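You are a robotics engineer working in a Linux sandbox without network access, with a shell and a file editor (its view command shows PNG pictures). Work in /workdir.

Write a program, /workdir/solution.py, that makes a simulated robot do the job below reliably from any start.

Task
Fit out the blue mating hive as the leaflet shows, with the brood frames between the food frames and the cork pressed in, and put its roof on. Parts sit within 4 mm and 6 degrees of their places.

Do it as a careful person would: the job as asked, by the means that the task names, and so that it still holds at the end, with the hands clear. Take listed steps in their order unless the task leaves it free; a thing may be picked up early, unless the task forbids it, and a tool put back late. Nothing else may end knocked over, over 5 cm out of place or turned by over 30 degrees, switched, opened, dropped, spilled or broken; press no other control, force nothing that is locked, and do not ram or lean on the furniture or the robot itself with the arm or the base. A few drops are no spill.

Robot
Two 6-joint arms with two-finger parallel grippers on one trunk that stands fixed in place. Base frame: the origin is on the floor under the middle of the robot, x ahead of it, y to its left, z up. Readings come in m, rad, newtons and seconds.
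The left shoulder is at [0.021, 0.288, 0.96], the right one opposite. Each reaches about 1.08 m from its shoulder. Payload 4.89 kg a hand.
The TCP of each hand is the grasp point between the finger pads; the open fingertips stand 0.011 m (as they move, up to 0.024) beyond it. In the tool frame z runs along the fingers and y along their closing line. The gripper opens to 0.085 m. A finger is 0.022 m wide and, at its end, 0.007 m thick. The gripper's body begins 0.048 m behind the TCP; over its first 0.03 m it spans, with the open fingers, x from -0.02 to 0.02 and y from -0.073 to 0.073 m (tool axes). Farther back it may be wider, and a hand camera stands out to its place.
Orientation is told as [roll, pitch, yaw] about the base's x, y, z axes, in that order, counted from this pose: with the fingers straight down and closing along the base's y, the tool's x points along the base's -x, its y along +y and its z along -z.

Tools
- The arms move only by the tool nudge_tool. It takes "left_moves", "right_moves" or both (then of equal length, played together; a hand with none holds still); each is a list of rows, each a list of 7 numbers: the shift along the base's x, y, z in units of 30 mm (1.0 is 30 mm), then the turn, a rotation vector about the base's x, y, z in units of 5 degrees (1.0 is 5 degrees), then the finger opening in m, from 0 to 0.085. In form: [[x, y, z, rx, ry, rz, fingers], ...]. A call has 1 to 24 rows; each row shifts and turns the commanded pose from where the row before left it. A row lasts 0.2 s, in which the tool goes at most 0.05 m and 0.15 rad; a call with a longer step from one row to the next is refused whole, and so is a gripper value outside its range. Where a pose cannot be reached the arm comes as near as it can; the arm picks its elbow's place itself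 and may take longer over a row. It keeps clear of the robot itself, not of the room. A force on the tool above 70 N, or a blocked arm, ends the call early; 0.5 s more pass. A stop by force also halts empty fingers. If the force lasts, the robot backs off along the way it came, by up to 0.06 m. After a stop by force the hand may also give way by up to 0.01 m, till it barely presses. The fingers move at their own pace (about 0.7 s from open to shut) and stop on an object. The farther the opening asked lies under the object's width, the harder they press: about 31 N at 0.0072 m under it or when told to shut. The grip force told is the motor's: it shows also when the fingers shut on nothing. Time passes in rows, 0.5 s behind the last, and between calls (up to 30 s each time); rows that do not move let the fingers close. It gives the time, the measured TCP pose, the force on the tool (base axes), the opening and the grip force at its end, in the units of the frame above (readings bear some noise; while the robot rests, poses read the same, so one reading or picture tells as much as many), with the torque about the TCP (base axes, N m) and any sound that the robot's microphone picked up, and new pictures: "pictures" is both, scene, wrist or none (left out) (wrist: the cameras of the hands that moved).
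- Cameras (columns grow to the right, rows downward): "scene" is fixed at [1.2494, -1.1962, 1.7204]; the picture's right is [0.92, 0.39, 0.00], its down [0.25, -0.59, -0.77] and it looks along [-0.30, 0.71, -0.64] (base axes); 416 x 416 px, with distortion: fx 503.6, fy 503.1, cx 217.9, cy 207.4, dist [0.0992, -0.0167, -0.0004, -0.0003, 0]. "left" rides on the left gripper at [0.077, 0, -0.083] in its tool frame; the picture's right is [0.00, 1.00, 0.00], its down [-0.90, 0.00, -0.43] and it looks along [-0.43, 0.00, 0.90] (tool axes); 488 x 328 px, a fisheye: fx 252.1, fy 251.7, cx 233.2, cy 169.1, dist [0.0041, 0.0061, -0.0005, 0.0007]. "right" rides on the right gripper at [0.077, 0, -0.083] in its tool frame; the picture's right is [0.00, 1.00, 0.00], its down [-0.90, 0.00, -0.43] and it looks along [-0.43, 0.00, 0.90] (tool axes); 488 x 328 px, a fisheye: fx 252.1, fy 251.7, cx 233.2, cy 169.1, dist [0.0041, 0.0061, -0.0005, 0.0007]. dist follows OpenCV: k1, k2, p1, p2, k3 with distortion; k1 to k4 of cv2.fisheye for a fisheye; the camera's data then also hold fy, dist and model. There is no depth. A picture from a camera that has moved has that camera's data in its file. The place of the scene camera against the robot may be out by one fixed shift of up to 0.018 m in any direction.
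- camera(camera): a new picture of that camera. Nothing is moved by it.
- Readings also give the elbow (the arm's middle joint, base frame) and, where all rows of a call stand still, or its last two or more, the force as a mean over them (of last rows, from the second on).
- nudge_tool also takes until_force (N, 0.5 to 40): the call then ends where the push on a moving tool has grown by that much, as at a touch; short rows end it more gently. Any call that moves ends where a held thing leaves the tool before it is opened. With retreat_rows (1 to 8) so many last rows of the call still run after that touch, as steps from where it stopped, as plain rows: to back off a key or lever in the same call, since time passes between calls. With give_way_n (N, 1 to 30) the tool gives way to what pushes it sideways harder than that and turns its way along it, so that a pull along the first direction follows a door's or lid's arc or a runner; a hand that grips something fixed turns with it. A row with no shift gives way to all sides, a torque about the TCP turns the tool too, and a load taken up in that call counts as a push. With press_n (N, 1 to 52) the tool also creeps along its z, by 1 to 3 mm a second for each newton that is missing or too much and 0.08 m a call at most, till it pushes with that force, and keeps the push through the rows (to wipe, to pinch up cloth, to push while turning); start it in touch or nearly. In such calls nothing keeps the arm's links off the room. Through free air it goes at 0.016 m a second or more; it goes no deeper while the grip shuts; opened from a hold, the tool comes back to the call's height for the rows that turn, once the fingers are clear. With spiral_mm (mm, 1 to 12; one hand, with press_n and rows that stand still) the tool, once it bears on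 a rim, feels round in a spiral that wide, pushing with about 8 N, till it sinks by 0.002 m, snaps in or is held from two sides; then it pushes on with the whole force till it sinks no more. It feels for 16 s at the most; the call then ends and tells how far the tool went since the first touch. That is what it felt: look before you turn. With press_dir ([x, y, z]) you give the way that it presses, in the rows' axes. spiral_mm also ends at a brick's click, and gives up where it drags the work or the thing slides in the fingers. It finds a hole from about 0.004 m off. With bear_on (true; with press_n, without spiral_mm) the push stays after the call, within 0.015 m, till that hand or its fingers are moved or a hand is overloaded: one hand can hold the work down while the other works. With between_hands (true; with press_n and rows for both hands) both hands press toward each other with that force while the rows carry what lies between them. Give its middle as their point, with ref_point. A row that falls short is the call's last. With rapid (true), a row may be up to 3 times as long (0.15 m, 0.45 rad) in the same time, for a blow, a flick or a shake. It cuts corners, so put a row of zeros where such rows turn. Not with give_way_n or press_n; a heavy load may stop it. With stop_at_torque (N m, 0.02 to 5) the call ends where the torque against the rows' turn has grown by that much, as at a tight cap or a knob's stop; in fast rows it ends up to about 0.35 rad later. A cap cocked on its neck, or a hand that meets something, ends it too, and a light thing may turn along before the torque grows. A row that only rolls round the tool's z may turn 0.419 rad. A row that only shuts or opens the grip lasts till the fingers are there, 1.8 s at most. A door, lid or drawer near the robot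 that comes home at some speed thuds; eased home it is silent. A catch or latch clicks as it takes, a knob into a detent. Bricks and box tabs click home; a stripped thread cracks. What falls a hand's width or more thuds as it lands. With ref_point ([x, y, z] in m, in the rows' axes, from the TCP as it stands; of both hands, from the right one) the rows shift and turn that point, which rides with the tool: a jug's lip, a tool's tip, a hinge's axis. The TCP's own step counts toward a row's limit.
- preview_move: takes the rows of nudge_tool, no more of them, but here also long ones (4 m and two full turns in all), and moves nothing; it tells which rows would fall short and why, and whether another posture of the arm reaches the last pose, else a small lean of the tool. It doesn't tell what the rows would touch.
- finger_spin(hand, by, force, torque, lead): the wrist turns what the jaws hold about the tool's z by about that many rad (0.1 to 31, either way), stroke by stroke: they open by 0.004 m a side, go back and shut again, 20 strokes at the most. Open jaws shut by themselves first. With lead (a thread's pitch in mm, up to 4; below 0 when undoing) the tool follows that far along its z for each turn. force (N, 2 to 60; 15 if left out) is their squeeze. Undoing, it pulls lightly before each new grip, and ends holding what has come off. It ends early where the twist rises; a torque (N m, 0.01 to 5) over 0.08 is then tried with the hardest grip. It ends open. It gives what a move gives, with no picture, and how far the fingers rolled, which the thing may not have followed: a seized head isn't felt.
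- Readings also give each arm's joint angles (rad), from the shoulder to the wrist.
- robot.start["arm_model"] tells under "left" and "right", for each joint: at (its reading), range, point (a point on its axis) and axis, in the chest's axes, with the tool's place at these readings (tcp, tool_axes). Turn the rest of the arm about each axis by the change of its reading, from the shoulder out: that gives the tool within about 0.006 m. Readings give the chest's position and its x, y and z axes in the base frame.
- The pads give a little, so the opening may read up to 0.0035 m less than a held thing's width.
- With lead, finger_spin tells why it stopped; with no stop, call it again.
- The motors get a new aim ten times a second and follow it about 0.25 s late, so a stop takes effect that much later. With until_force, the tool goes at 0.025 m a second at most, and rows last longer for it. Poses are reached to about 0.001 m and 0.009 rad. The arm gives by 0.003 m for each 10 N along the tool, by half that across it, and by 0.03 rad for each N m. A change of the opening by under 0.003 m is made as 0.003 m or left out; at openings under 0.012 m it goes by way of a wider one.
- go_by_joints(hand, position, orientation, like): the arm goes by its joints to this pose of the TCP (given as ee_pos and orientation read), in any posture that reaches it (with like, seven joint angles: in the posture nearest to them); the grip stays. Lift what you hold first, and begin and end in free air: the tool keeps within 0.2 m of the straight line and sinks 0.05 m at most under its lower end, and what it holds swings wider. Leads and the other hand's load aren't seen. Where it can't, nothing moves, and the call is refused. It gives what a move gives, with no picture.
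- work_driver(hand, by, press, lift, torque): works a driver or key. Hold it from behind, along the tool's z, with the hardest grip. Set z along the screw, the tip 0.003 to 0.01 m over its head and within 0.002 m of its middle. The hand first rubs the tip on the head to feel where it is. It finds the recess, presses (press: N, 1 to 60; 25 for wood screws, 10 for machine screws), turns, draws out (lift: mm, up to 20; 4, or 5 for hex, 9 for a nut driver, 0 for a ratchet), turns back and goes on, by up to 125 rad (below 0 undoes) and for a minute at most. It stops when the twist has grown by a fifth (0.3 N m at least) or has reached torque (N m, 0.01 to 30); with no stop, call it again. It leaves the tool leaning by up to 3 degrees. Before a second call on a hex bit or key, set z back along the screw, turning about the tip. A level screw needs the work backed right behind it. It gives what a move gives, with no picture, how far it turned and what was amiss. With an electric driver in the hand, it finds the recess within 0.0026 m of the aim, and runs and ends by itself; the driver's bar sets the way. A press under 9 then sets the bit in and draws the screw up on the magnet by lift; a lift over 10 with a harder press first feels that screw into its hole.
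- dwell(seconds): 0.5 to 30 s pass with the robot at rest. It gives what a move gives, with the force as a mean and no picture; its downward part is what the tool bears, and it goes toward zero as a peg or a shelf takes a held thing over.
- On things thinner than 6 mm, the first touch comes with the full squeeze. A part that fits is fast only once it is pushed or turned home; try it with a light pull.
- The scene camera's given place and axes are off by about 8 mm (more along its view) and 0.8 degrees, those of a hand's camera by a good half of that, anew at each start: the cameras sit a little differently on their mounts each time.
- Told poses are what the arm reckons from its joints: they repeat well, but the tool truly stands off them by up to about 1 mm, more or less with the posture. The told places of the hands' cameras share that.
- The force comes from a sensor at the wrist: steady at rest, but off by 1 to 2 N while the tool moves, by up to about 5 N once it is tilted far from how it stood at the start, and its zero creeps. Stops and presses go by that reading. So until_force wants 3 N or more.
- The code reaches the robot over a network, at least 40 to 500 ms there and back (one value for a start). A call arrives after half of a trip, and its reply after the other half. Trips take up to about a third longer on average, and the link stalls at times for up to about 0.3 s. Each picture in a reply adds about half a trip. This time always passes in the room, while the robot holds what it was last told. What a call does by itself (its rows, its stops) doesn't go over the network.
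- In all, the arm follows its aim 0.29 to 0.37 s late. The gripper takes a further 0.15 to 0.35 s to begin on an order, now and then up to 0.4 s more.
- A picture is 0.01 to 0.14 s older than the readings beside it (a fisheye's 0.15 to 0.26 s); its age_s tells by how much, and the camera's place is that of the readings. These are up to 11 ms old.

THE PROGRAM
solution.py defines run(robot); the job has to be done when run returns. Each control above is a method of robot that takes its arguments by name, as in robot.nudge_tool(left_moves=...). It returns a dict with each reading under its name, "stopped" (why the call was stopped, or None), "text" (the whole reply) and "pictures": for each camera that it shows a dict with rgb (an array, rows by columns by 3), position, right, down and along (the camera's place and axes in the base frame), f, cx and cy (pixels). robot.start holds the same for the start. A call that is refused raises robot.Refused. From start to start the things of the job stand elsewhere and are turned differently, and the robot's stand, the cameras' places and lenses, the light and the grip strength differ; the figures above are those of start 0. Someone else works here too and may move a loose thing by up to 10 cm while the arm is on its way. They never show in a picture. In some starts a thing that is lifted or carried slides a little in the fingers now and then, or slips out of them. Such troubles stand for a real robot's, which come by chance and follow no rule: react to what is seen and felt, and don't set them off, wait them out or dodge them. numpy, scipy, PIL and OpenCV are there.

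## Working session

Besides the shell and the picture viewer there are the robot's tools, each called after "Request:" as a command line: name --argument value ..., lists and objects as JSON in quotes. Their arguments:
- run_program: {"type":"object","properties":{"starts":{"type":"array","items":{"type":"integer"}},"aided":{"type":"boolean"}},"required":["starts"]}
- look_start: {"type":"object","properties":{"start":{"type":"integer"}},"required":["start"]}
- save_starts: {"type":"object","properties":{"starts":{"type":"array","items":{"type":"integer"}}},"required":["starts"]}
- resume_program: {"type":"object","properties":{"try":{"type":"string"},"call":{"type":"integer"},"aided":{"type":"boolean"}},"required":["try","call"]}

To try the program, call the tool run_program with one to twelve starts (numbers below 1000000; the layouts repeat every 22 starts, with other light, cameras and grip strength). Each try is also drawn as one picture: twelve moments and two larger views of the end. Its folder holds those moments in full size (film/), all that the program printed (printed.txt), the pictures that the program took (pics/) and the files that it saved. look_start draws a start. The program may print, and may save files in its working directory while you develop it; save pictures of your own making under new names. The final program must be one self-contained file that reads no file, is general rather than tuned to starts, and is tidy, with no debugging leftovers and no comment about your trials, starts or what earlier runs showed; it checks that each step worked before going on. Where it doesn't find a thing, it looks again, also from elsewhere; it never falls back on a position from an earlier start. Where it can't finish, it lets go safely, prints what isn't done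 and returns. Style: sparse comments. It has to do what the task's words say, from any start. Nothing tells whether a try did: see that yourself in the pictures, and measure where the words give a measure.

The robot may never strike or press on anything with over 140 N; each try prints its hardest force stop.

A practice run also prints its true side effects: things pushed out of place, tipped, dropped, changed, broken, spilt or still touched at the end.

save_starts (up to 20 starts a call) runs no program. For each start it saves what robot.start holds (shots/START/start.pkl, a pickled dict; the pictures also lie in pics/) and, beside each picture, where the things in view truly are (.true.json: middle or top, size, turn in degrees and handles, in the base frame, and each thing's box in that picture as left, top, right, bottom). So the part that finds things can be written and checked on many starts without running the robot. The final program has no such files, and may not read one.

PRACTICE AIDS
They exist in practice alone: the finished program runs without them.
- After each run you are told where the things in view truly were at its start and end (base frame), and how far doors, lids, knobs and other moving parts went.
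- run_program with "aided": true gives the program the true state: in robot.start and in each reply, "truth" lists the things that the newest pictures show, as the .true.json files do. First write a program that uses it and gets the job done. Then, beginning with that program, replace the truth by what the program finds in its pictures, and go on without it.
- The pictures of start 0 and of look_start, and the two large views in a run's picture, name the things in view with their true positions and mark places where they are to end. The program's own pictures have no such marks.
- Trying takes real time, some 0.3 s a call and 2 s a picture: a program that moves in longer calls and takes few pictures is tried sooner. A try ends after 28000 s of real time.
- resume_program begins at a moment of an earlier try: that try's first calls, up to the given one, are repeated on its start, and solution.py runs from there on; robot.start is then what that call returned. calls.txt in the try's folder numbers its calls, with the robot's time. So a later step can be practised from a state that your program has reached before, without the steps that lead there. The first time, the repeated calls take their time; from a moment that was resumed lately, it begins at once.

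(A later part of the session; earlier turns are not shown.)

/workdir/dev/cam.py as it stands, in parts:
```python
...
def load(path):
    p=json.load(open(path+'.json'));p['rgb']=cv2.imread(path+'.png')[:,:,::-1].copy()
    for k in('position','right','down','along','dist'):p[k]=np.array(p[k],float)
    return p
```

```bash
cd /workdir; cat dev/src/50_parts.py dev/src/60_job.py
```

```text
# ---------------------------------------------------------------- the parts

Hold = collections.namedtuple('Hold', 'point yaw width depth cost', defaults=[0])
Plan = collections.namedtuple('Plan', 'grasp width seat')


class Part(Thing):
    """A part with its seat on a base.

    holds: where to grip (mm), the closing line's turn from the part's y (degrees), the width there and
    how far the fingertips go beyond that point. mouth: the height over the seat (mm) for the last look.
    """

    def __init__(self, name, shape, base, seat, holds, mouth, turns=(0, 180), sway=0.5):
        super().__init__(name, shape)
        self.base, self.seat, self.holds, self.mouth, self.sway = base, seat, holds, mouth * MM, sway
        self.turns = range(0, 360, 15) if shape.round else turns

    def seats(self):
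        return [self.seat @ turn(z=angle * DEG) for angle in self.turns]

    def miss(self):
        """How far it is from its seat, in mm and degrees."""
        pose = inv(self.base.pose) @ self.pose
        angle = tilt_of(pose) if self.shape.round else min(norm(rotvec(inv(seat) @ pose)) for seat in self.seats())
        return norm((pose - self.seat)[:3, 3]) / MM, angle / DEG


def leaflet(hive):
    """The parts in the leaflet's order. The hive's entrance is at its -y side."""
    def either_way(point, yaw, *rest):
        return [Hold(point, yaw, *rest), Hold(point, yaw + 180, *rest)]

    def all_round(point, *rest):
        return [Hold(point, yaw, *rest) for yaw in range(0, 360, 15)]

    def frame(name, shape, x):
        return Part(name, shape, hive, mm(x, 0, LEDGE), either_way((0, 0, 18), 0, 30, 6), mouth=38)

    feeder = Part('feeder', FEEDER, hive, mm(-70, 0, LEDGE), either_way((17.5, 0, 2), 90, 3, 8), mouth=38)
    cover = Part('inner cover', COVER, hive, mm(0, 0, RIM),
                 either_way((0, 0, 18), 90, 44, 5) + either_way((0, 0, 18), 0, 14, 5, 20), mouth=12, turns=(0,), sway=2)
    return [
        Part('entrance slide', SLIDE, hive, mm(0, -68.6, 10),
             [Hold((0, -6, 59), 90, 28, 6), Hold((0, -6, 59), 270, 28, 6, 30)], mouth=38, turns=(0,)),
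        feeder,
        Part('feeder lid', LID, feeder, mm(0, 0, 9), either_way((0, 0, 11), 0, 26, 6), mouth=14, sway=8),
        frame('queen excluder', EXCLUDER, -43),
        frame('first brood frame', BROOD, 9.5),
        frame('second brood frame', BROOD, 40.5),
        frame('first food frame', FOOD, -21.5),
        frame('second food frame', FOOD, 71.5),
        cover,
        Part('queen cell holder', HOLDER, cover, mm(56, 32, 11), all_round((0, 0, 6), 20, 4), mouth=27),
        Part('cork', CORK, cover, mm(-60, 0, 11), all_round((0, 0, 6), 30, 4), mouth=15, sway=4),
        Part('roof', ROOF, hive, mm(0, 0, RIM - 8),
             either_way((0, 0, 48), 90, 58, 7) + either_way((0, 0, 48), 0, 14, 7, 5), mouth=40, sway=2),
    ]


# ---------------------------------------------------------------- the job

class Job:
    FOUND = 0.15

    def __init__(self, robot):
        self.robot = robot
        self.arm = Arm(robot, 'right')
        self.mount = np.eye(4)
        self.camera = inv(self.arm.pose) @ View(robot.start['pictures']['right']).told
        self.hand = Thing('hand', gripper(85), self.arm.pose)
        self.hive, self.rack = Thing('hive', HIVE), Thing('rack', RACK)
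        self.parts = leaflet(self.hive)
        self.held = None

    def others(self, *things):
        return [t for t in (self.hive, self.rack, *self.parts) if t.local is not None and t not in things]

    # -------- moving about

    def lifted(self, T, load=None):
        """The pose lifted till the hand and its load (points in the tool frame) pass over everything."""
        top = max(thing.corners[:, 2].max() for thing in self.others(self.held)) + 0.02
        points = gripper(20).corners if load is None else np.r_[gripper(20).corners, load]
        return shift(z=max(0, top - apply(T, points)[:, 2].min())) @ T

    def raised(self, T, load=None):
        """The same, but tilted outward a little where the arm would fall short up there."""
        axis = np.cross(unit(np.r_[(T[:3, 3] - self.arm.base)[:2], 0]), UP)
        for tilt in range(0, 15, 2):
            P = self.lifted(shift(*T[:3, 3]) @ turn(*axis * tilt * DEG) @ shift(*-T[:3, 3]) @ T, load)
            if self.arm.posture(P)[0] > Arm.SPARE:
                break
        return P

    def travel(self, T, **options):
        """Up, over and down to the pose."""
        load = apply(self.held.local, self.held.shape.corners) if self.held else None
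        start, end = self.raised(self.arm.pose, load), self.raised(T, load)
        between = [self.raised(P, load) for P in self.arm.line(start, end)]
        self.arm.move(start, *between, T, **options)
        if self.arm.stopped or norm((self.arm.pose - T)[:3, 3]) > 0.02:
            raise Trouble('the arm did not get where it was sent')

    def view(self):
        """The picture that came with the last move."""
        self.hand.pose = self.arm.pose
        fingers = Thing('hand', gripper(round(self.arm.gap / MM)), self.arm.pose)
        return View(self.arm.reply['pictures']['right'], self.mount, [fingers])

    def viewpoint(self, target, yaw, distance, lean=0.0):
        """A pose from which the camera looks at the target; the hand tilts outward where it must."""
        outward = unit(np.r_[(target - self.arm.base)[:2], 0])
        for tilt in range(0, 60, 5):
            T = turn(*np.cross(outward, UP) * tilt * DEG) @ hand(yaw, lean)
            T = self.lifted(shift(*(target - apply(T @ self.camera, [0, 0, distance]))) @ T)
            if self.arm.reaches(T):
                return T
        return None

    def look_from(self, *poses):
        views = []
        for T in poses:
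            if T is not None:
                self.travel(T, look=True)
                views.append(self.view())
        return views

    # -------- finding things

    def survey(self):
        """Finds the hive, calibrates the hand camera on it, and finds the rack and the parts."""
        Arm(self.robot, 'left').move(shift(0.42, 0.45, 1.2) @ hand())
        scene = [View(self.robot.start['pictures']['scene'])]
        for thing, shape in ((self.hive, HIVE), (self.rack, LOADED_RACK)):
            guesses = search(shape, shift(z=TABLE), scene, [], (0.7, -0.1), 0.7, count=6)
            pose, _ = best_fit(Thing('', shape), guesses, scene, [], (30, 30, 10, 1, 1, 10), (6, 4, 2))
            thing.pose = shift(*pose[:2, 3], TABLE) @ turn(z=yaw_of(pose))
        views = self.calibrate()

        target = apply(self.rack.pose, [0, 0, 0.05])
        views += self.look_from(self.viewpoint(target, yaw_of(self.rack.pose) + np.pi / 2, 0.36, -20 * DEG))
        self.locate(self.rack, views[-1:], 0.15)
        for part in self.parts:
            self.locate(part, views if part.shape in (COVER, ROOF) else views[-1:], 0.5)

    def calibrate(self):
        hive = self.hive
        for _ in range(3):
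            middle = apply(hive.pose, [0, 0, RIM * MM])
            bearing = self.arm.posture(shift(*middle) @ hand())[2]
            views = self.look_from(*(self.viewpoint(middle, bearing + yaw * DEG, distance, lean * DEG) for yaw, distance, lean
                                     in ((-135, 0.3, -15), (-45, 0.22, -5), (45, 0.3, -10), (135, 0.22, -5))))
            loose = (20, 20, 10, 1, 1, 10), (12, 6, 3)
            guesses = [hive.pose] + [P for view in views for P in search(HIVE, shift(z=TABLE), [view], [], middle, 0.15, 1)]
            singles = [best_fit(hive, guesses, [view], [], *loose) for view in views]
            yaw = yaw_of(max(singles, key=lambda single: single[1])[0])
            middle = np.median([pose[:2, 3] for pose, _ in singles], 0)
            trials = []
            for flip in (0, np.pi):
                self.mount[:] = np.eye(4)
                found = fit(hive.at(shift(*middle, TABLE) @ turn(z=yaw + flip)), views, [],
                            (8, 8, 0.3, 0.1, 0.1, 8), (14, 8, 4, 3, 2), calibrate=True)
                trials.append(([agreement(found, [view]) for view in views], found.pose, self.mount.copy()))
            scores, hive.pose, self.mount[:] = max(trials, key=lambda trial: sum(trial[0]))
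            if min(scores) > 0.3:
                return views
        raise Trouble('the hive was not found')

    def refit(self, thing, views):
        """Brings a pose up to date where the thing has hardly moved; tells whether it is still there."""
        sway = getattr(thing, 'sway', 0.1)
        slack = (8, 8, 3 if thing in self.parts else 0.5, sway, sway, 0.01 if thing.shape.round else 6)
        pose, score = best_fit(thing, [thing.pose], views, self.others(thing), slack, (6, 4, 3, 2))
        if score > self.FOUND:
            thing.pose = pose
        return score > self.FOUND

    def locate(self, thing, views, radius):
        """Searches the pictures for the thing, around where it was last seen."""
        others = self.others(thing)
        centre = (self.rack if thing.local is None and thing.shape not in (COVER, ROOF) else
                  self.hive if thing.local is None else thing).pose[:3, 3]
        if thing.shape in (FEEDER, EXCLUDER, BROOD, FOOD):
            guesses = [self.rack.pose @ mm(x, 54.5, RAIL) for x in RACK_SLOTS]
        elif thing.shape is SLIDE:
            guesses = [self.rack.pose @ mm(-21.5, -85, BOARD)]
        else:
            guesses = []
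            for tilt in (0, 74) if thing.shape is HOLDER else (0,):
                rest = turn(y=tilt * DEG)
                floor = TABLE + (0.005 if thing in self.parts else 0) - apply(rest, thing.shape.corners)[:, 2].min()
                guesses += search(thing.shape, shift(z=floor) @ rest, views, others, centre, radius, 3)
        guesses = [P for P in guesses if all(norm((P - t.pose)[:3, 3]) > 0.012 for t in others)]
        sway = getattr(thing, 'sway', 0.1)
        slack = (8, 8, 4 if thing in self.parts else 0.5, sway, sway, 0.01 if thing.shape.round else 6)
        pose, score = best_fit(thing, guesses, views, others, slack, (6, 4, 3, 2))
        if thing is self.hive and abs(wrap(yaw_of(pose) - yaw_of(thing.pose))) > np.pi / 2:
            pose = pose @ turn(z=np.pi)
        if score > self.FOUND:
            thing.pose = pose
        return score > self.FOUND

    def outlooks(self, thing):
        """Poses from which to look for the thing: the best view of its last place first, then wider ones."""
        if thing.local is not None:
            middle = thing.corners.mean(0)
            distance = 0.22 + norm(thing.corners - middle).max() * 0.7
            skin = thing.shape.skin[::3]
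            points, normals = apply(thing.pose, skin[:, :3]), skin[:, 3:6] @ thing.pose[:3, :3].T
            rated = []
            for k in range(4):
                T = self.viewpoint(middle, yaw_of(thing.pose) + (k + 0.5) * np.pi / 2, distance, 5 * DEG)
                if T is not None:
                    eye = (T @ self.camera)[:3, 3]
                    area = np.maximum((normals * unit(eye - points)).sum(1), 0)
                    for other in self.others():
                        area[other.shape.hides(apply(inv(other.pose), eye), apply(inv(other.pose), points))] = 0
                    spin = abs(self.arm.posture(T)[1] - self.arm.posture(self.arm.pose)[1])
                    rated.append((area.sum() * (1 - 0.04 * spin), T))
            yield from (T for _, T in sorted(rated, key=lambda pair: -pair[0])[:3])
        for anchor in (self.rack, self.hive):
            for k in range(4):
                yaw = yaw_of(anchor.pose) + k * np.pi / 2
                yield self.viewpoint((anchor.pose @ turn(z=k * np.pi / 2) @ mm(-130))[:3, 3], yaw, 0.35, -15 * DEG)

    def find(self, thing):
        """Looks till the thing is seen; gives the picture that shows it."""
        for T in self.outlooks(thing):
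            for view in self.look_from(T):
                if thing.local is not None and self.refit(thing, [view]) or self.locate(thing, [view], 0.3):
                    return view
        raise Trouble(f'the {thing.name} was not found')

    # -------- planning a grip

    def clear(self, T, opening, things):
        """Whether the hand can come down to the pose."""
        shape = gripper(round(opening / MM), camera=True)
        wrist, _ = self.arm.wrist_joints(T)
        if apply(T, shape.corners)[:, 2].min() < TABLE + MM or wrist[:, 2].min() < TABLE + 0.07:
            return False
        return all(thing.shape.distance(apply(inv(thing.pose), wrist)).min() > 0.065
                   and all(Thing('hand', shape, shift(z=z) @ T).clearance(thing) > MM for z in (0, 0.015, 0.04))
                   for thing in things)

    def passable(self, T, load):
        return self.arm.reaches(T, shift(z=0.02) @ T, self.raised(T, load))

    def plan(self, part, seats):
        """The most upright grip that works both where the part is and at one of the seats."""
        roll = self.arm.posture(self.arm.pose)[1]
        options = []
        for hold, lean in itertools.product(part.holds, (-2, 2, *range(-50, 51, 5))):
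            aim = mm(*hold.point) @ hand(hold.yaw * DEG, lean * DEG)
            pick = part.pose @ aim
            if tilt_of(pick @ DOWN) < 50 * DEG and abs(pick[2, 1]) < 0.3 and self.arm.reaches(pick, spare=-0.02):
                cost = hold.cost + tilt_of(pick @ DOWN) / DEG + 0.3 * abs(self.arm.posture(pick)[1] - roll)
                options.append((cost + abs(lean), hold, aim))
        others = self.others(part)
        for _, hold, aim in sorted(options, key=lambda option: option[0]):
            width = hold.width * MM
            for depth in range(hold.depth, -1, -2):
                grasp = aim @ shift(z=depth * MM - fingertip(width))
                load = apply(inv(grasp), part.shape.corners)
                if not (self.passable(part.pose @ grasp, load) and self.clear(part.pose @ grasp, width + 0.004, [part])
                        and self.clear(part.pose @ grasp, width + 0.014, others)):
                    continue
                for seat in seats:
                    place = part.base.pose @ self.entry(part, seat) @ grasp
                    straight = part.shape is SLIDE or self.arm.reaches(self.lifted(place, load))
                    if straight and self.passable(place, load) and self.clear(place, width + 0.008, others):
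                        return Plan(grasp, width, seat)
        return None

    def entry(self, part, seat):
        """Where the part is let go. The slide goes part way into its guides, leaning off the wall."""
        if part.shape is SLIDE:
            return shift(*seat[:3, 3]) @ mm(z=24) @ turn(x=4 * DEG) @ turn(z=yaw_of(seat))
        return seat

    # -------- taking and placing

    def lower(self, distance, feel=0.0):
        """Straight down, and gently on by feel; tells whether something stopped the hand."""
        self.arm.slide(-UP * distance, until_force=6)
        if feel and not self.arm.stopped:
            self.arm.slide(-UP * feel, step=MM, until_force=3.5)
        return bool(self.arm.stopped)

    def fetch(self, part, seats):
        """Takes the part with a grip that suits one of the seats; gives the plan, or None if there is none."""
        for _ in range(4):
            first = self.find(part)
            plan = self.plan(part, seats)
            if plan is None:
                return None
            before = part.pose
            self.travel(shift(z=0.045) @ part.pose @ plan.grasp, grip=plan.width + 0.014, look=True)
            second = self.view()
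            if not self.refit(part, [second]) or norm((part.pose - before)[:2, 3]) > 0.008:
                continue
            self.refit(part, [first, second])
            target = part.pose @ plan.grasp
            self.arm.move(shift(z=0.03) @ target)
            self.arm.move(shift(z=0.03) @ target)
            if self.lower(self.arm.pose[2, 3] - target[2, 3]):
                continue
            self.arm.fingers(max(0.0, plan.width - 0.012))
            if abs(self.arm.gap - plan.width) < 0.004 and self.arm.gap > MM:
                self.hand.pose = self.arm.pose
                part.ride(self.hand)
                part.local, self.held = inv(plan.grasp), part
                self.arm.slide(UP * 0.03, step=0.01)
                return plan
            self.arm.fingers(plan.width + 0.014)
        raise Trouble(f'the {part.name} could not be gripped')

    def check_hold(self, view, plan):
        """Measures how the part sits between the fingers."""
        part = self.held
        if self.arm.gap < plan.width - 0.005 or self.arm.gap < MM:
            raise Trouble(f'the {part.name} left the fingers')
        pivot = self.hand.pose @ shift(z=fingertip(plan.width) - 0.006)
        guesses = [pivot @ turn(y=angle * DEG) @ inv(pivot) @ part.pose for angle in (0,)]
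        frame = part.pose[:3, :3].T @ self.hand.pose[:3, 1]
        slack = np.r_[np.where(abs(frame) > 0.7, 0.7, 1.5), np.where(abs(frame) > 0.7, 0.7, 0.5)]
        pose, score = best_fit(part, guesses, [view], [], slack, (4, 3, 2))
        if score > self.FOUND / 2:
            part.pose = pose

    def aim(self, part, plan, rise):
        """The tool pose that holds the part this far over its place."""
        return shift(z=rise) @ part.base.pose @ self.entry(part, plan.seat) @ inv(part.local)

    def sight(self, part, plan):
        """From the last picture, updates the held part and its base."""
        view = self.view()
        self.check_hold(view, plan)
        if not (self.refit(self.hive, [view]) or self.locate(self.hive, [view], 0.15)):
            raise Trouble('the hive is not in sight')
        if part.base is not self.hive:
            self.refit(part.base, [view])

    def place(self, part, plan):
        load = apply(part.local, part.shape.corners)
        mouth = part.mouth - (self.entry(part, plan.seat) - plan.seat)[2, 3]
        above = self.raised(self.aim(part, plan, mouth), load)
        back = 0.07 if part.shape in (COVER, ROOF) else 0.0
        self.travel(above @ shift(x=-back) if self.arm.reaches(above @ shift(x=-back)) else above, look=True)
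        self.sight(part, plan)
        target = self.aim(part, plan, mouth)
        aside = self.hive.pose[:3, 1] * (-0.004 if part.shape is SLIDE else 0)
        self.arm.move(self.raised(shift(*aside * 3) @ target, load))
        self.arm.move(shift(*aside) @ target, step=0.02, until_force=6)
        if self.arm.stopped:
            raise Trouble(f'the {part.name} met something on its way in')
        self.arm.send([], look=True)
        self.sight(part, plan)
        self.trim(part, plan, mouth)
        self.lower(self.arm.pose[2, 3] - self.aim(part, plan, 0.002)[2, 3], feel=0.0 if part.shape is SLIDE else 0.02)
        self.let_go(part, plan.width)

    def trim(self, part, plan, rise):
        """Lines the part's origin up with its place, as finely as the arm steps."""
        target = self.aim(part, plan, rise)
        self.arm.move(target)
        for _ in range(3):
            error = (target @ part.local - self.arm.pose @ part.local)[:3, 3] * [1, 1, 0]
            if abs(error).max() < 0.55 * MM:
                break
            self.arm.slide(np.rint(error / MM) * MM)

    def let_go(self, part, width):
        self.hand.pose = self.arm.pose
        part.ride(None)
        self.held = None
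        self.arm.fingers(width + 0.008)
        self.arm.slide(UP * 0.05, step=0.015)

    def seated(self, part):
        self.arm.send([], look=True)
        view = self.view()
        self.refit(self.hive, [view])
        part.ride(part.base)
        part.local = min(part.seats(), key=lambda seat: norm(rotvec(inv(seat) @ part.local)))
        found = self.refit(part, [view])
        distance, angle = part.miss()
        return found and distance < 3 and angle < 4

    def press(self, part):
        """Pushes the part home with the shut fingertips."""
        top = apply(part.pose, [0, 0, part.shape.corners[:, 2].max()])
        self.arm.move(shift(*top + UP * 0.02) @ hand(yaw_of(self.arm.pose @ DOWN)) @ shift(z=-fingertip(0)), grip=0.0)
        self.arm.fingers(0.0)
        self.lower(0.016, feel=0.012)
        self.arm.send([], hold=8, press_n=40)
        self.arm.slide(UP * 0.07, step=0.015)
        self.arm.fingers(0.05)

    def draw_nearer(self, part):
        """Slides a part that is out of reach toward the robot, under the shut fingertips."""
        inward = unit(np.r_[(self.arm.base - part.pose[:3, 3])[:2], 0])
        ways = [apply(turn(z=angle * DEG), 0.06 * inward) for angle in (0, 20, -20, 40, -40, 60, -60)]
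        way = next((w for w in ways if all(part.at(shift(*w) @ part.pose).clearance(t) > 0.015 for t in self.others(part))), None)
        top = part.shape.edges[np.argmax(norm(part.shape.edges[:, :2]) + part.shape.edges[:, 2]), 2]
        for tilt, reach, angle in itertools.product(range(0, 41, 5), (0.03, 0.045), range(0, 360, 30)):
            spot = apply(part.pose, [reach * np.cos(angle * DEG), reach * np.sin(angle * DEG), top])
            T = shift(*spot + UP * 0.012) @ hand(np.arctan2(-inward[1], -inward[0]), -tilt * DEG) @ shift(z=-fingertip(0))
            if way is not None and self.passable(T, None) and self.clear(T, 0.0, self.others()) and self.clear(shift(*way) @ T, 0.0, self.others(part)):
                self.travel(T, grip=0.0)
                self.arm.fingers(0.0)
                self.lower(0.002, feel=0.016)
                self.arm.send([(way * 0, way * 0)] * 3 + [(way / 12, way * 0)] * 12, press_n=13, press_dir=[0, 0, -1])
                self.arm.slide(UP * 0.05, step=0.01)
                part.pose = shift(*way) @ part.pose
                return
        raise Trouble(f'the {part.name} is out of reach')

    def fit_out(self, part):
        plan = self.fetch(part, part.seats())
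        if plan is None and part.shape is COVER:
            plan = self.fetch(part, [part.seat @ turn(z=k * np.pi / 12) for k in range(24)])
            self.place(part, plan)
            part.ride(self.hive)
            plan = self.fetch(part, part.seats())
        for _ in range(3):
            if plan is None and part.shape is ROOF:
                self.draw_nearer(part)
                plan = self.fetch(part, part.seats())
        if plan is None:
            raise Trouble(f'no grip reaches the {part.name}')
        self.place(part, plan)
        if part.shape is CORK:
            self.press(part)
        self.seated(part)


def run(robot):
    job = Job(robot)
    job.survey()
    for part in job.parts:
        job.fit_out(part)
```

```bash
cd /workdir; cat dev/debug.py dev/show.py dev/v.py dev/dims.py dev/build.sh
```

```text
# ================================================================ DEBUG HOOKS
import pickle, sys, time, traceback
np.set_printoptions(precision=1, suppress=True, linewidth=200)
LOG = open('log.txt', 'w')
STATE = {'calls': 0, 'truth': {}, 'dumps': [], 'job': None}
TRUE = {HIVE: 'hive body', FEEDER: 'frame feeder', EXCLUDER: 'queen excluder', FOOD: 'food frame', BROOD: 'brood frame', LID: 'feeder lid',
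        SLIDE: 'entrance slide', COVER: 'inner cover', HOLDER: 'queen cell holder', ROOF: 'hive roof', CORK: 'vent cork', RACK: 'frame rack'}


def log(*a):
    print(f"[{STATE['calls']}]", *a, file=LOG, flush=True)


def vs_truth(t):
    if t.local is None:
        return 'unknown'
    c = (t.shape.corners.max(0) + t.shape.corners.min(0)) / 2
    p = apply(t.pose, c)
    s = f"at {np.round(p * 1000).astype(int)} yaw {yaw_of(t.pose) / DEG:.1f} tilt {tilt_of(t.pose) / DEG:.1f}"
    cands = [x for x in STATE['truth'].get(TRUE[t.shape], [])]
    if cands:
        x = min(cands, key=lambda x: norm(p - x['centre']))
        s += f" | err {(p - x['centre']) * 1000} dyaw {(yaw_of(t.pose) / DEG - x['yaw'] + 90) % 180 - 90:.1f} truetilt {x['tilt']}"
    return s


class Spy:
    def __init__(self, robot):
        self.robot, self.start = robot, robot.start
        self.take(robot.start)

    def take(self, r):
        new = {}
        for t in r.get('truth') or []:
            if t not in new.setdefault(t['name'], []):
                new[t['name']].append(t)
        STATE['truth'].update(new)

    def __getattr__(self, name):
        def call(**k):
            r = getattr(self.robot, name)(**k)
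            STATE['calls'] += 1
            self.take(r)
            STATE['npic'] = STATE.get('npic', 0) + ('right' in (r.get('pictures') or {}))
            if k.get('press_n'):
                log('   press', np.array(r['right_force']), np.array(r['right_ee_pos']) * 1000, r['text'][:150].split('time_s')[0].strip())
            if r['stopped'] or 'short' in r['text'] or 'sound' in r['text'].lower():
                log('   !', str(r['stopped'])[:60].replace('(right hand): the force on the tool changed', 'touch'), np.array(r['right_force']), np.array(r['right_ee_pos']) * 1000, [l for l in r['text'].split('\n') if 'short' in l or 'sound' in l.lower()])
            return r
        return call


def dump(tag):
    job = STATE['job']
    STATE['dumps'].append(dict(tag=tag, npic=STATE.get('npic', 0), call=STATE['calls'], mount=job.mount.copy(), gap=job.arm.gap, tool=job.arm.pose, held=job.held and job.held.name,
                               poses={t.name: t.pose for t in job.others()}, truth=dict(STATE['truth'])))


_best_fit = best_fit


def best_fit(*a, **k):
    r = _best_fit(*a, **k)
    STATE['score'] = r[1]
    return r


def hook(name, after):
    if not hasattr(Job, name):
        return
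    f = getattr(Job, name)

    def g(self, *a, **k):
        t0 = time.process_time()
        try:
            r = f(self, *a, **k)
        except Trouble as e:
            log(name, 'TROUBLE', e)
            raise
        after(self, r, time.process_time() - t0, *a, **k)
        return r
    setattr(Job, name, g)


def seen(tag):
    def after(self, r, dt, thing, *a, **k):
        log(f"  {tag} {thing.name} {bool(r)} score {STATE.get('score', 0):.2f}", vs_truth(thing))
        dump(f'{tag} {thing.name}')
    return after


def after_hold(self, r, dt, view, plan):
    d = departure(plan.grasp @ self.held.local)
    log(f"  hold score {STATE['score']:.2f} gap {self.arm.gap * 1000:.1f} slip {d[:3] / MM} {d[3:] / DEG}", vs_truth(self.held))
    dump('hold ' + self.held.name)


def after_plan(self, r, dt, part, seats):
    if r is None:
        log('  plan NONE', part.name, f'{dt:.1f}s')
    else:
        log('  plan', part.name, f"w {r.width * 1000:.0f} grasp yaw {yaw_of(r.grasp @ DOWN) / DEG:.0f} lean {tilt_of(r.grasp @ DOWN) / DEG:.0f} tip {apply(r.grasp, [0, 0, fingertip(r.width)]) * 1000} seat yaw {yaw_of(r.seat) / DEG:.0f} {dt:.1f}s")


def after_lower(self, r, dt, *a, **k):
    p = self.held
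    if p:
        d = inv(p.base.pose) @ self.arm.pose @ p.local
        log(f"  lower stopped {r} part-seat {(d - p.seat)[:3, 3] * 1000} force {self.arm.force}")


hook('refit', seen('refit'))
hook('locate', seen('locate'))
hook('check_hold', after_hold)
hook('plan', after_plan)
hook('lower', after_lower)
hook('calibrate', lambda self, r, dt: log('mount', departure(self.mount) * [1000, 1000, 1000, 57, 57, 57], vs_truth(self.hive)))
hook('seated', lambda self, r, dt, part: log('SEATED' if r else 'NOT SEATED', part.name, np.array(part.miss()), (inv(part.base.pose) @ part.pose - part.seat)[:3, 3] * 1000))
hook('fetch', lambda self, r, dt, part, *a: log('fetched', part.name, r is not None, f'gap {self.arm.gap * 1000:.1f}'))
hook('draw_nearer', lambda self, r, dt, part: log('dragged', part.name))
hook('press', lambda self, r, dt, part: log('pressed', part.name))
hook('__init__', lambda self, r, dt, robot: STATE.update(job=self))
_run = run


def run(robot):
    try:
        _run(Spy(robot))
    except Exception:
        log(traceback.format_exc())
        print('EXC', sys.exc_info()[1])
    log('cpu', time.process_time())
    pickle.dump(STATE['dumps'], open('dumps.pkl', 'wb'))
import sys,glob,json,importlib;sys.path.insert(0,'/workdir/dev');sys.path.insert(0,'/workdir')
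import numpy as np,cv2
exec(open('/workdir/dev/src/10_head.py').read())
for f in sorted(glob.glob('/workdir/dev/src/[2-8]*.py')):exec(compile(open(f).read(),f,'exec'))
from cam import load
from truth import truth
def tile(ims,cols,out='/workdir/view/m.png'):
    H=max(i.shape[0] for i in ims);W=max(i.shape[1] for i in ims)
    rows=-(-len(ims)//cols);o=np.zeros((rows*H,cols*W,3),np.uint8)
    for k,i in enumerate(ims):o[k//cols*H:k//cols*H+i.shape[0],k%cols*W:k%cols*W+i.shape[1]]=i
    cv2.imwrite(out,o)
SH={'hive body':HIVE,'frame feeder':FEEDER,'queen excluder':EXCLUDER,'food frame':FOOD,'brood frame':BROOD,'feeder lid':LID,'entrance slide':SLIDE,'inner cover':COVER,'queen cell holder':HOLDER,'hive roof':ROOF,'vent cork':CORK,'frame rack':RACK}
def tpose(t):
    s=SH[t['name']];c=(s.corners.max(0)+s.corners.min(0))/2
    if t['name']=='frame rack':c[:2]=0
    return shift(*t['centre'])@turn(z=t['yaw']*DEG)@shift(*-c)
CAM=np.eye(4);CAM[:3,:3]=np.array([[0,1,0],[-0.9025,0,-0.4307],[-0.4307,0,0.9025]]).T;CAM[:3,3]=0.077,0,-0.083
def view_of(path,mount=None,gap=85):
    p=load(path);v=View(p,mount)
    if 'scene' not in path:v.hands=[Thing('hand',gripper(gap),v.told@inv(CAM))]
    return v
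def rundir(s):return sorted(glob.glob(f'/workdir/runs/01[01]_start{s}'))[0]
def survey(s,mount):return [view_of(f[:-4],mount) for f in sorted(glob.glob(rundir(s)+'/pics/*_right.png'))[1:]]
def things_of(s):
    out={}
    for t in sorted(truth(s%22),key=lambda t:t['centre'][0]):
        if t['name'] in SH:
            n=t['name']+('2' if t['name'] in out else '')
            out[n]=Thing(n,SH[t['name']],tpose(t));out[n].truth=t
    return out
def draw(view,things,others=(),z=3,pad=15,crop=True,dots=True):
    im=cv2.resize(view.rgb[:,:,::-1].astype(np.uint8),None,fx=z,fy=z,interpolation=cv2.INTER_CUBIC);U=[]
    for t in things:
        E=t.shape.edges;P=apply(t.pose,E[:,:3]);R=t.pose[:3,:3];ray=P-view.pose[:3,3]
        n,m=E[:,6:9]@R.T,E[:,9:12]@R.T;a,b=(n*ray).sum(1)<0,(m*ray).sum(1)<0
        k=(a!=b)|a&((n*m).sum(1)<.7)
        h=view.hands
        if t in h:view.hands=[]
        k[k]=view.shows(P[k],[t]+[o for o in others if o.name!=t.name]);view.hands=h
        uv=(view.project(P[k])+.5)*z-.5;U.append(uv)
        for (u,v),o in zip(uv,(a!=b)[k]):
            if dots:im[int(round(v)):int(round(v))+2,int(round(u)):int(round(u))+2]=(255,0,255) if o else (0,255,255)
    U=np.concatenate(U)
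    if crop and len(U):
        a=np.maximum(U.min(0)-pad*z,0).astype(int);b=(U.max(0)+pad*z).astype(int);im=im[a[1]:b[1],a[0]:b[0]]
    return im
def err(a,b):
    d=departure(inv(b)@a);return np.r_[d[:3]/MM,d[3:]/DEG]
np.set_printoptions(precision=2,suppress=True,linewidth=200)
import pickle
NAMES={p.name:p.shape for p in leaflet(None)};NAMES.update(hive=HIVE,rack=RACK)
class Run:
    def __init__(s,pat):
        s.dir=sorted(glob.glob(f'/workdir/runs/*{pat}'))[-1];s.dumps=pickle.load(open(s.dir+'/dumps.pkl','rb'))
        s.pics=[(f[:-5],json.load(open(f))) for f in sorted(glob.glob(s.dir+'/pics/*_right.json'))]
    def get(s,call,tag=''):
        return [d for d in s.dumps if d['call']==call and tag in d['tag']][-1]
    def view(s,d):
        c=d['tool']@CAM
        if 'npic' in d:f=s.pics[d['npic']][0]
        else:f=min(s.pics,key=lambda p:norm(np.array(p[1]['position'])-c[:3,3])+norm(np.array(p[1]['right'])-c[:3,0]))[0]
        return view_of(f,d['mount'].copy(),round(d['gap']*1000))
    def things(s,d):return {n:Thing(n,NAMES[n],p) for n,p in d['poses'].items()}
def pic(run,call,names,z=3,pad=12,crop=True,dots=True):
    d=run.get(call);T=run.things(d);v=run.view(d)
    ts=[t for n,t in T.items() if any(k in n for k in names)]
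    try:im=draw(v,ts,list(T.values()),z=z,pad=pad,crop=crop,dots=dots)
    except Exception:im=draw(v,ts,[],z=1,crop=False,dots=False)
    im=im.copy();cv2.putText(im,str(call),(3,14),0,.5,(0,255,0),1);return im
exec(open('/workdir/dev/show.py').read())
# usage: v.py cols run:call:names:zoom[:f|n] ...
ims=[]
for a in sys.argv[2:]:
    a=a.split(':');o=a[4] if len(a)>4 else ''
    ims.append(pic(Run(a[0]),int(a[1]),a[2].split(','),z=int(a[3]),crop='f' not in o,dots='n' not in o))
tile(ims,int(sys.argv[1]))
exec(open('/workdir/dev/show.py').read())
src=open('/workdir/dev/src/30_vision.py').read();a=src.index('def trace');b=src.index('def nudge')
exec(src[a:b].replace('def trace','def trace2').replace('return place, strength, slopes, outline[:, 0]','return place,strength,slopes,E[keep]'))
def dims(name,runs,maxd=.3,heldonly=False,fixed=()):
    items=[]
    for pat in runs:
        r=Run(pat)
        for d in {d['call']:d for d in r.dumps}.values():
            T=r.things(d);v=None
            for n,t in T.items():
                if not any(k==n or k in n and k!='feeder' for k in name) or heldonly and d['held']!=n:continue
                if norm(t.corners.mean(0)-(d['tool']@CAM)[:3,3])>maxd:continue
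                v=v or r.view(d);O=[o for o in T.values() if o is not t]
                f=fit(t,[v],O,(3,3,2,1,1,1),(4,3,2));tr=trace2(v,f,O,3)
                if tr and len(tr[0])>50 and agreement(f,[v],O)>.12:items.append(tr)
    keys={}
    def key(p,n):
        ax=int(np.argmax(abs(n)));c=p[ax]*1000
        if abs(n[ax])<.999 or items_round and ax<2:return ('r',round(norm(p[:2])*2000)/2,1)
        return ('z',round(c,1),int(n[2])) if ax==2 else ('xy'[ax],round(abs(c) if sym[ax] else c,1),int(np.sign(c*n[ax])) if sym[ax] else int(n[ax]))
    items_round=t.shape.round and 0 or name[0] in('cork','holder');sym=(True,name[0]!='hive')
    rows=[]
    for place,st,sl,E in items:
        ks=[[keys.setdefault(key(e[:3],e[i:i+3]),len(keys)) for i in(6,9)] for e in E];rows.append(np.array(ks))
    K=len(keys);x=np.zeros(K);J=[]
    for (place,st,sl,E),ks in zip(items,rows):
        D=np.zeros((len(E),K))
        for c,i in enumerate((6,9)):np.add.at(D,(np.arange(len(E)),ks[:,c]),(sl[:,:3]*E[:,i:i+3]).sum(1)*MM)
        J.append(D)
    dl=[np.zeros(6) for _ in items];pri=np.diag((np.r_[3,3,2,1,1,1]*np.repeat([MM,DEG],3))**-2)
    fx=np.array([1e4 if (k[0],k[1]) in fixed else .3 for k in keys])
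    for width in np.geomspace(1.5,.7,8):
        H=np.diag(fx);g=np.zeros(K);keep=[]
        for (place,st,sl,E),D,d in zip(items,J,dl):
            w=st*np.exp(-.5*((place-(sl[:,:6]@d+D@x)[:,None])/width)**2);w/=(w.sum(1,keepdims=True)+.3)*(4*width)**2
            W=w.sum(1);b=(w*place).sum(1);A=sl[:,:6];Ai=np.linalg.inv(A.T*W@A+pri);B=A.T*W@D
            H+=D.T*W@D-B.T@Ai@B;g+=D.T@b-B.T@Ai@(A.T@b);keep.append((Ai,A.T@b,B))
        x=np.linalg.solve(H,g);dl=[Ai@(b-B@x) for Ai,b,B in keep]
    sd=np.sqrt(np.diag(np.linalg.inv(H)))
    print(name,len(items),'pics:',' '.join(f'{k[0]}{k[1]}{"+-"[k[2]<0]}->{k[1]+x[i]*k[2]:.1f}({sd[i]:.1f})' for k,i in sorted(keys.items()) if sd[i]<1))
if __name__=='__main__':
  R=sys.argv[1].split(',')
  todo=sys.argv[2].split(',')
  FX={'brood':[('y',59),('z',26)],'food':[('y',59),('z',26)],'excluder':[('y',59),('z',26)],'slide':[('x',20),('z',66)],'feeder':[('x',19),('z',9),('y',59)],'lid':[('y',46),('z',18)],
    'hive':[('x',102),('z',128)],'cover':[('x',102),('y',66),('z',25)],'roof':[('y',75.5),('z',58)],'cork':[('r',15),('z',11)],'holder':[('r',10),('z',12)]}
  for n in todo:dims([n],R,fixed=FX[n],maxd=.35 if n in('hive','roof','cover') else .25)
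#!/bin/bash
cd /workdir; cat dev/src/[0-8]*.py $@ > solution.py; python3 -m py_compile solution.py && wc -l solution.py
```

```bash
cd /workdir; ls runs/013_start14 runs/013_start14/film | head -40; cut -c1-220 runs/013_start14/log.txt | tail -50; python3 -c "
import json;d=json.load(open('shots/0/pics/000_scene.true.json'));print(json.dumps(d)[:3500])"
```

```text
runs/013_start14:
calls.txt
dumps.pkl
film
film.png
log.txt
pics
printed.txt
solution.py

runs/013_start14/film:
00_0s.png
01_30s.png
02_62s.png
03_81s.png
04_101s.png
05_125s.png
06_157s.png
07_192s.png
08_231s.png
09_270s.png
10_322s.png
11_376s.png
[113]    ! stopped in row 2 touch [ 0.3  1.6 -0.1] [ 840.4 -270.6  881.3] []
[113]   lower stopped True part-seat [1.3 0.  4. ] force [ 0.3  1.6 -0.1]
[116]   refit hive True score 0.59 at [ 838 -311  809] yaw 66.8 tilt 0.2 | err [ 1.6  1.5 -0.2] dyaw -0.2 truetilt 0
[116]   refit second brood frame True score 0.36 at [ 841 -269  818] yaw 67.2 tilt 0.4 | err [ 0.9  0.2 -0.2] dyaw 0.2 truetilt 0
[116] SEATED second brood frame [0.7 0.4] [-0.1  0.7  0. ]
[117]   refit first food frame True score 0.39 at [609 -35 815] yaw -45.1 tilt 1.8 | err [0.4 1.2 1.3] dyaw -0.1 truetilt 0
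[117]   plan first food frame w 30 grasp yaw 180 lean 0 tip [-0.  0. 12.] seat yaw 0 0.0s
[118]   refit first food frame True score 0.34 at [609 -35 814] yaw -45.0 tilt 2.4 | err [-0.3  1.1  0.3] dyaw 0.0 truetilt 0
[118]   refit first food frame True score 0.37 at [609 -35 814] yaw -44.8 tilt 2.5 | err [-0.5  1.2  0.2] dyaw 0.2 truetilt 0
[123] fetched first food frame True gap 29.9
[125]   hold score 0.10 gap 29.9 slip [0. 0. 0.] [0. 0. 0.] at [ 819 -325  944] yaw 66.8 tilt 0.6 | err [-0.2 -1.1  0. ] dyaw -0.2 truetilt 3
[125]   refit hive True score 0.53 at [ 837 -312  809] yaw 66.9 tilt 0.2 | err [ 1.1  1.2 -0.5] dyaw -0.1 truetilt 0
[127]   lower stopped False part-seat [ 0.5  0.3 37.6] force [-0.6  0.9 -1.9]
[128]   hold score 0.08 gap 29.9 slip [0. 0. 0.] [0. 0. 0.] at [ 816 -326  855] yaw 66.8 tilt 0.0 | err [-0.7 -0.9  0.2] dyaw -0.2 truetilt 3
[128]   refit hive True score 0.48 at [ 837 -312  809] yaw 66.9 tilt 0.1 | err [ 0.5  0.6 -0.2] dyaw -0.1 truetilt 0
[131]    ! stopped in row 3 touch [-0.1  1.1  0.1] [ 816.2 -326.9  878.9] []
[131]   lower stopped True part-seat [ 0.2 -0.1  1.4] force [-0.1  1.1  0.1]
[134]   refit hive True score 0.53 at [ 837 -312  809] yaw 66.9 tilt 0.1 | err [ 0.6  0.9 -0.1] dyaw -0.1 truetilt 0
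[134]   refit first food frame False score 0.19 at [ 816 -327  818] yaw 66.9 tilt 0.1 | err [ 0.2  0.2 -0.2] dyaw -0.1 truetilt 0
[134] NOT SEATED first food frame [0. 0.] [ 0.  0. -0.]
[135]   refit second food frame False score 0.15 at [582  -9 817] yaw -44.9 tilt 0.1 | err [ 1.5 -1.2  2.6] dyaw 0.1 truetilt 0
[135]   locate second food frame False score 0.15 at [582  -9 817] yaw -44.9 tilt 0.1 | err [ 1.5 -1.2  2.6] dyaw 0.1 truetilt 0
[136]   refit second food frame False score 0.19 at [582  -9 817] yaw -44.9 tilt 0.1 | err [ 1.5 -1.2  2.6] dyaw 0.1 truetilt 0
[136]   locate second food frame False score 0.20 at [582  -9 817] yaw -44.9 tilt 0.1 | err [ 1.5 -1.2  2.6] dyaw 0.1 truetilt 0
[138]   refit second food frame True score 0.23 at [584  -8 816] yaw -45.2 tilt 0.4 | err [2.8 0.1 2.2] dyaw -0.2 truetilt 0
[138]   plan second food frame w 30 grasp yaw 180 lean 0 tip [-0.  0. 12.] seat yaw 0 0.0s
[139]   refit second food frame True score 0.24 at [582  -8 814] yaw -45.5 tilt 0.4 | err [ 1.1 -0.3 -0.1] dyaw -0.5 truetilt 0
[139]   refit second food frame True score 0.30 at [581  -7 813] yaw -45.5 tilt 1.7 | err [ 0.3  0.7 -0.7] dyaw -0.5 truetilt 0
[144] fetched second food frame True gap 29.9
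[146]   hold score 0.09 gap 29.9 slip [0. 0. 0.] [0. 0. 0.] at [ 854 -240  944] yaw 67.3 tilt 0.2 | err [-0.5 -0.9 -1.1] dyaw -0.7 truetilt 2
[146]   refit hive False score 0.19 at [ 837 -312  809] yaw 66.9 tilt 0.1 | err [ 0.6  0.9 -0.1] dyaw -0.1 truetilt 0
[146]   locate hive False score 0.03 at [ 837 -312  809] yaw 66.9 tilt 0.1 | err [ 0.6  0.9 -0.1] dyaw -0.1 truetilt 0
[146] Traceback (most recent call last):
  File "solution.py", line 1126, in run
    _run(Spy(robot))
    ~~~~^^^^^^^^^^^^
  File "solution.py", line 996, in run
    job.fit_out(part)
    ~~~~~~~~~~~^^^^^^
  File "solution.py", line 986, in fit_out
    self.place(part, plan)
    ~~~~~~~~~~^^^^^^^^^^^^
  File "solution.py", line 905, in place
    self.sight(part, plan)
    ~~~~~~~~~~^^^^^^^^^^^^
  File "solution.py", line 895, in sight
    raise Trouble('the hive is not in sight')
<run_path>.Trouble: the hive is not in sight

[146] cpu 23.1668587
{"time_s": 0.0, "things": [{"name": "hive body", "centre": [0.867, -0.251, 0.809], "size": [0.204, 0.158, 0.128], "yaw": 109.0, "tilt": 0, "foot_top_z": [0.745, 0.873], "box": [191, 182, 253, 269]}, {"name": "frame feeder", "centre": [0.721, -0.078, 0.813], "size": [0.038, 0.118, 0.068], "yaw": -45.0, "tilt": 0, "foot_top_z": [0.779, 0.847], "box": [183, 160, 222, 192]}, {"name": "queen excluder", "centre": [0.689, -0.045, 0.811], "size": [0.008, 0.118, 0.105], "yaw": -45.0, "tilt": 0, "foot_top_z": [0.759, 0.864], "box": [179, 153, 216, 185]}, {"name": "food frame", "centre": [0.581, 0.062, 0.814], "size": [0.02, 0.118, 0.1], "yaw": -45.0, "tilt": 0, "foot_top_z": [0.764, 0.864], "box": [163, 128, 200, 159]}, {"name": "brood frame", "centre": [0.636, 0.007, 0.814], "size": [0.02, 0.118, 0.1], "yaw": -45.0, "tilt": 0, "foot_top_z": [0.764, 0.864], "box": [171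, 140, 208, 172]}, {"name": "brood frame", "centre": [0.664, -0.02, 0.814], "size": [0.02, 0.118, 0.1], "yaw": -45.0, "tilt": 0, "foot_top_z": [0.764, 0.864], "box": [175, 146, 213, 179]}, {"name": "food frame", "centre": [0.609, 0.035, 0.814], "size": [0.02, 0.118, 0.1], "yaw": -45.0, "tilt": 0, "foot_top_z": [0.764, 0.864], "box": [167, 134, 204, 165]}, {"name": "feeder lid", "centre": [0.643, -0.207, 0.763], "size": [0.038, 0.092, 0.023], "yaw": -22.0, "tilt": 14, "foot_top_z": [0.743, 0.783], "box": [145, 196, 177, 220]}, {"name": "entrance slide", "centre": [0.54, -0.094, 0.786], "size": [0.04, 0.005, 0.066], "yaw": -45.0, "tilt": 0, "foot_top_z": [0.753, 0.819], "box": [146, 161, 152, 183]}, {"name": "inner cover", "centre": [0.978, -0.548, 0.765], "size": [0.204, 0.132, 0.025], "yaw": -48.0, "tilt": 0, "foot_top_z": [0.753, 0.778], "box": [179, 293, 264, 382]}, {"name": "queen cell holder", "centre": [0.45, -0.058, 0.769], "size": [0.02, 0.02, 0.032], "yaw": -98.0, "tilt": 0, "foot_top_z": [0.753, 0.785], "box": [127, 158, 133, 168]}, {"name": "hive roof", "centre": [1.101, -0.437, 0.782], "size": [0.223, 0.151, 0.058], "yaw": -48.0, "tilt": 0, "foot_top_z": [0.753, 0.811], "box": [240, 265, 341, 366]}, {"name": "vent cork", "centre": [0.509, -0.014, 0.762], "size": [0.03, 0.03, 0.019], "yaw": -45.0, "tilt": 0, "foot_top_z": [0.753, 0.772], "box": [148, 158, 157, 167]}, {"name": "frame rack", "centre": [0.615, -0.049, 0.795], "size": [0.25, 0.25, 0.1], "yaw": -45.0, "tilt": 0, "foot_top_z": [0.745, 0.845], "box": [130, 128, 225, 209]}]}
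```

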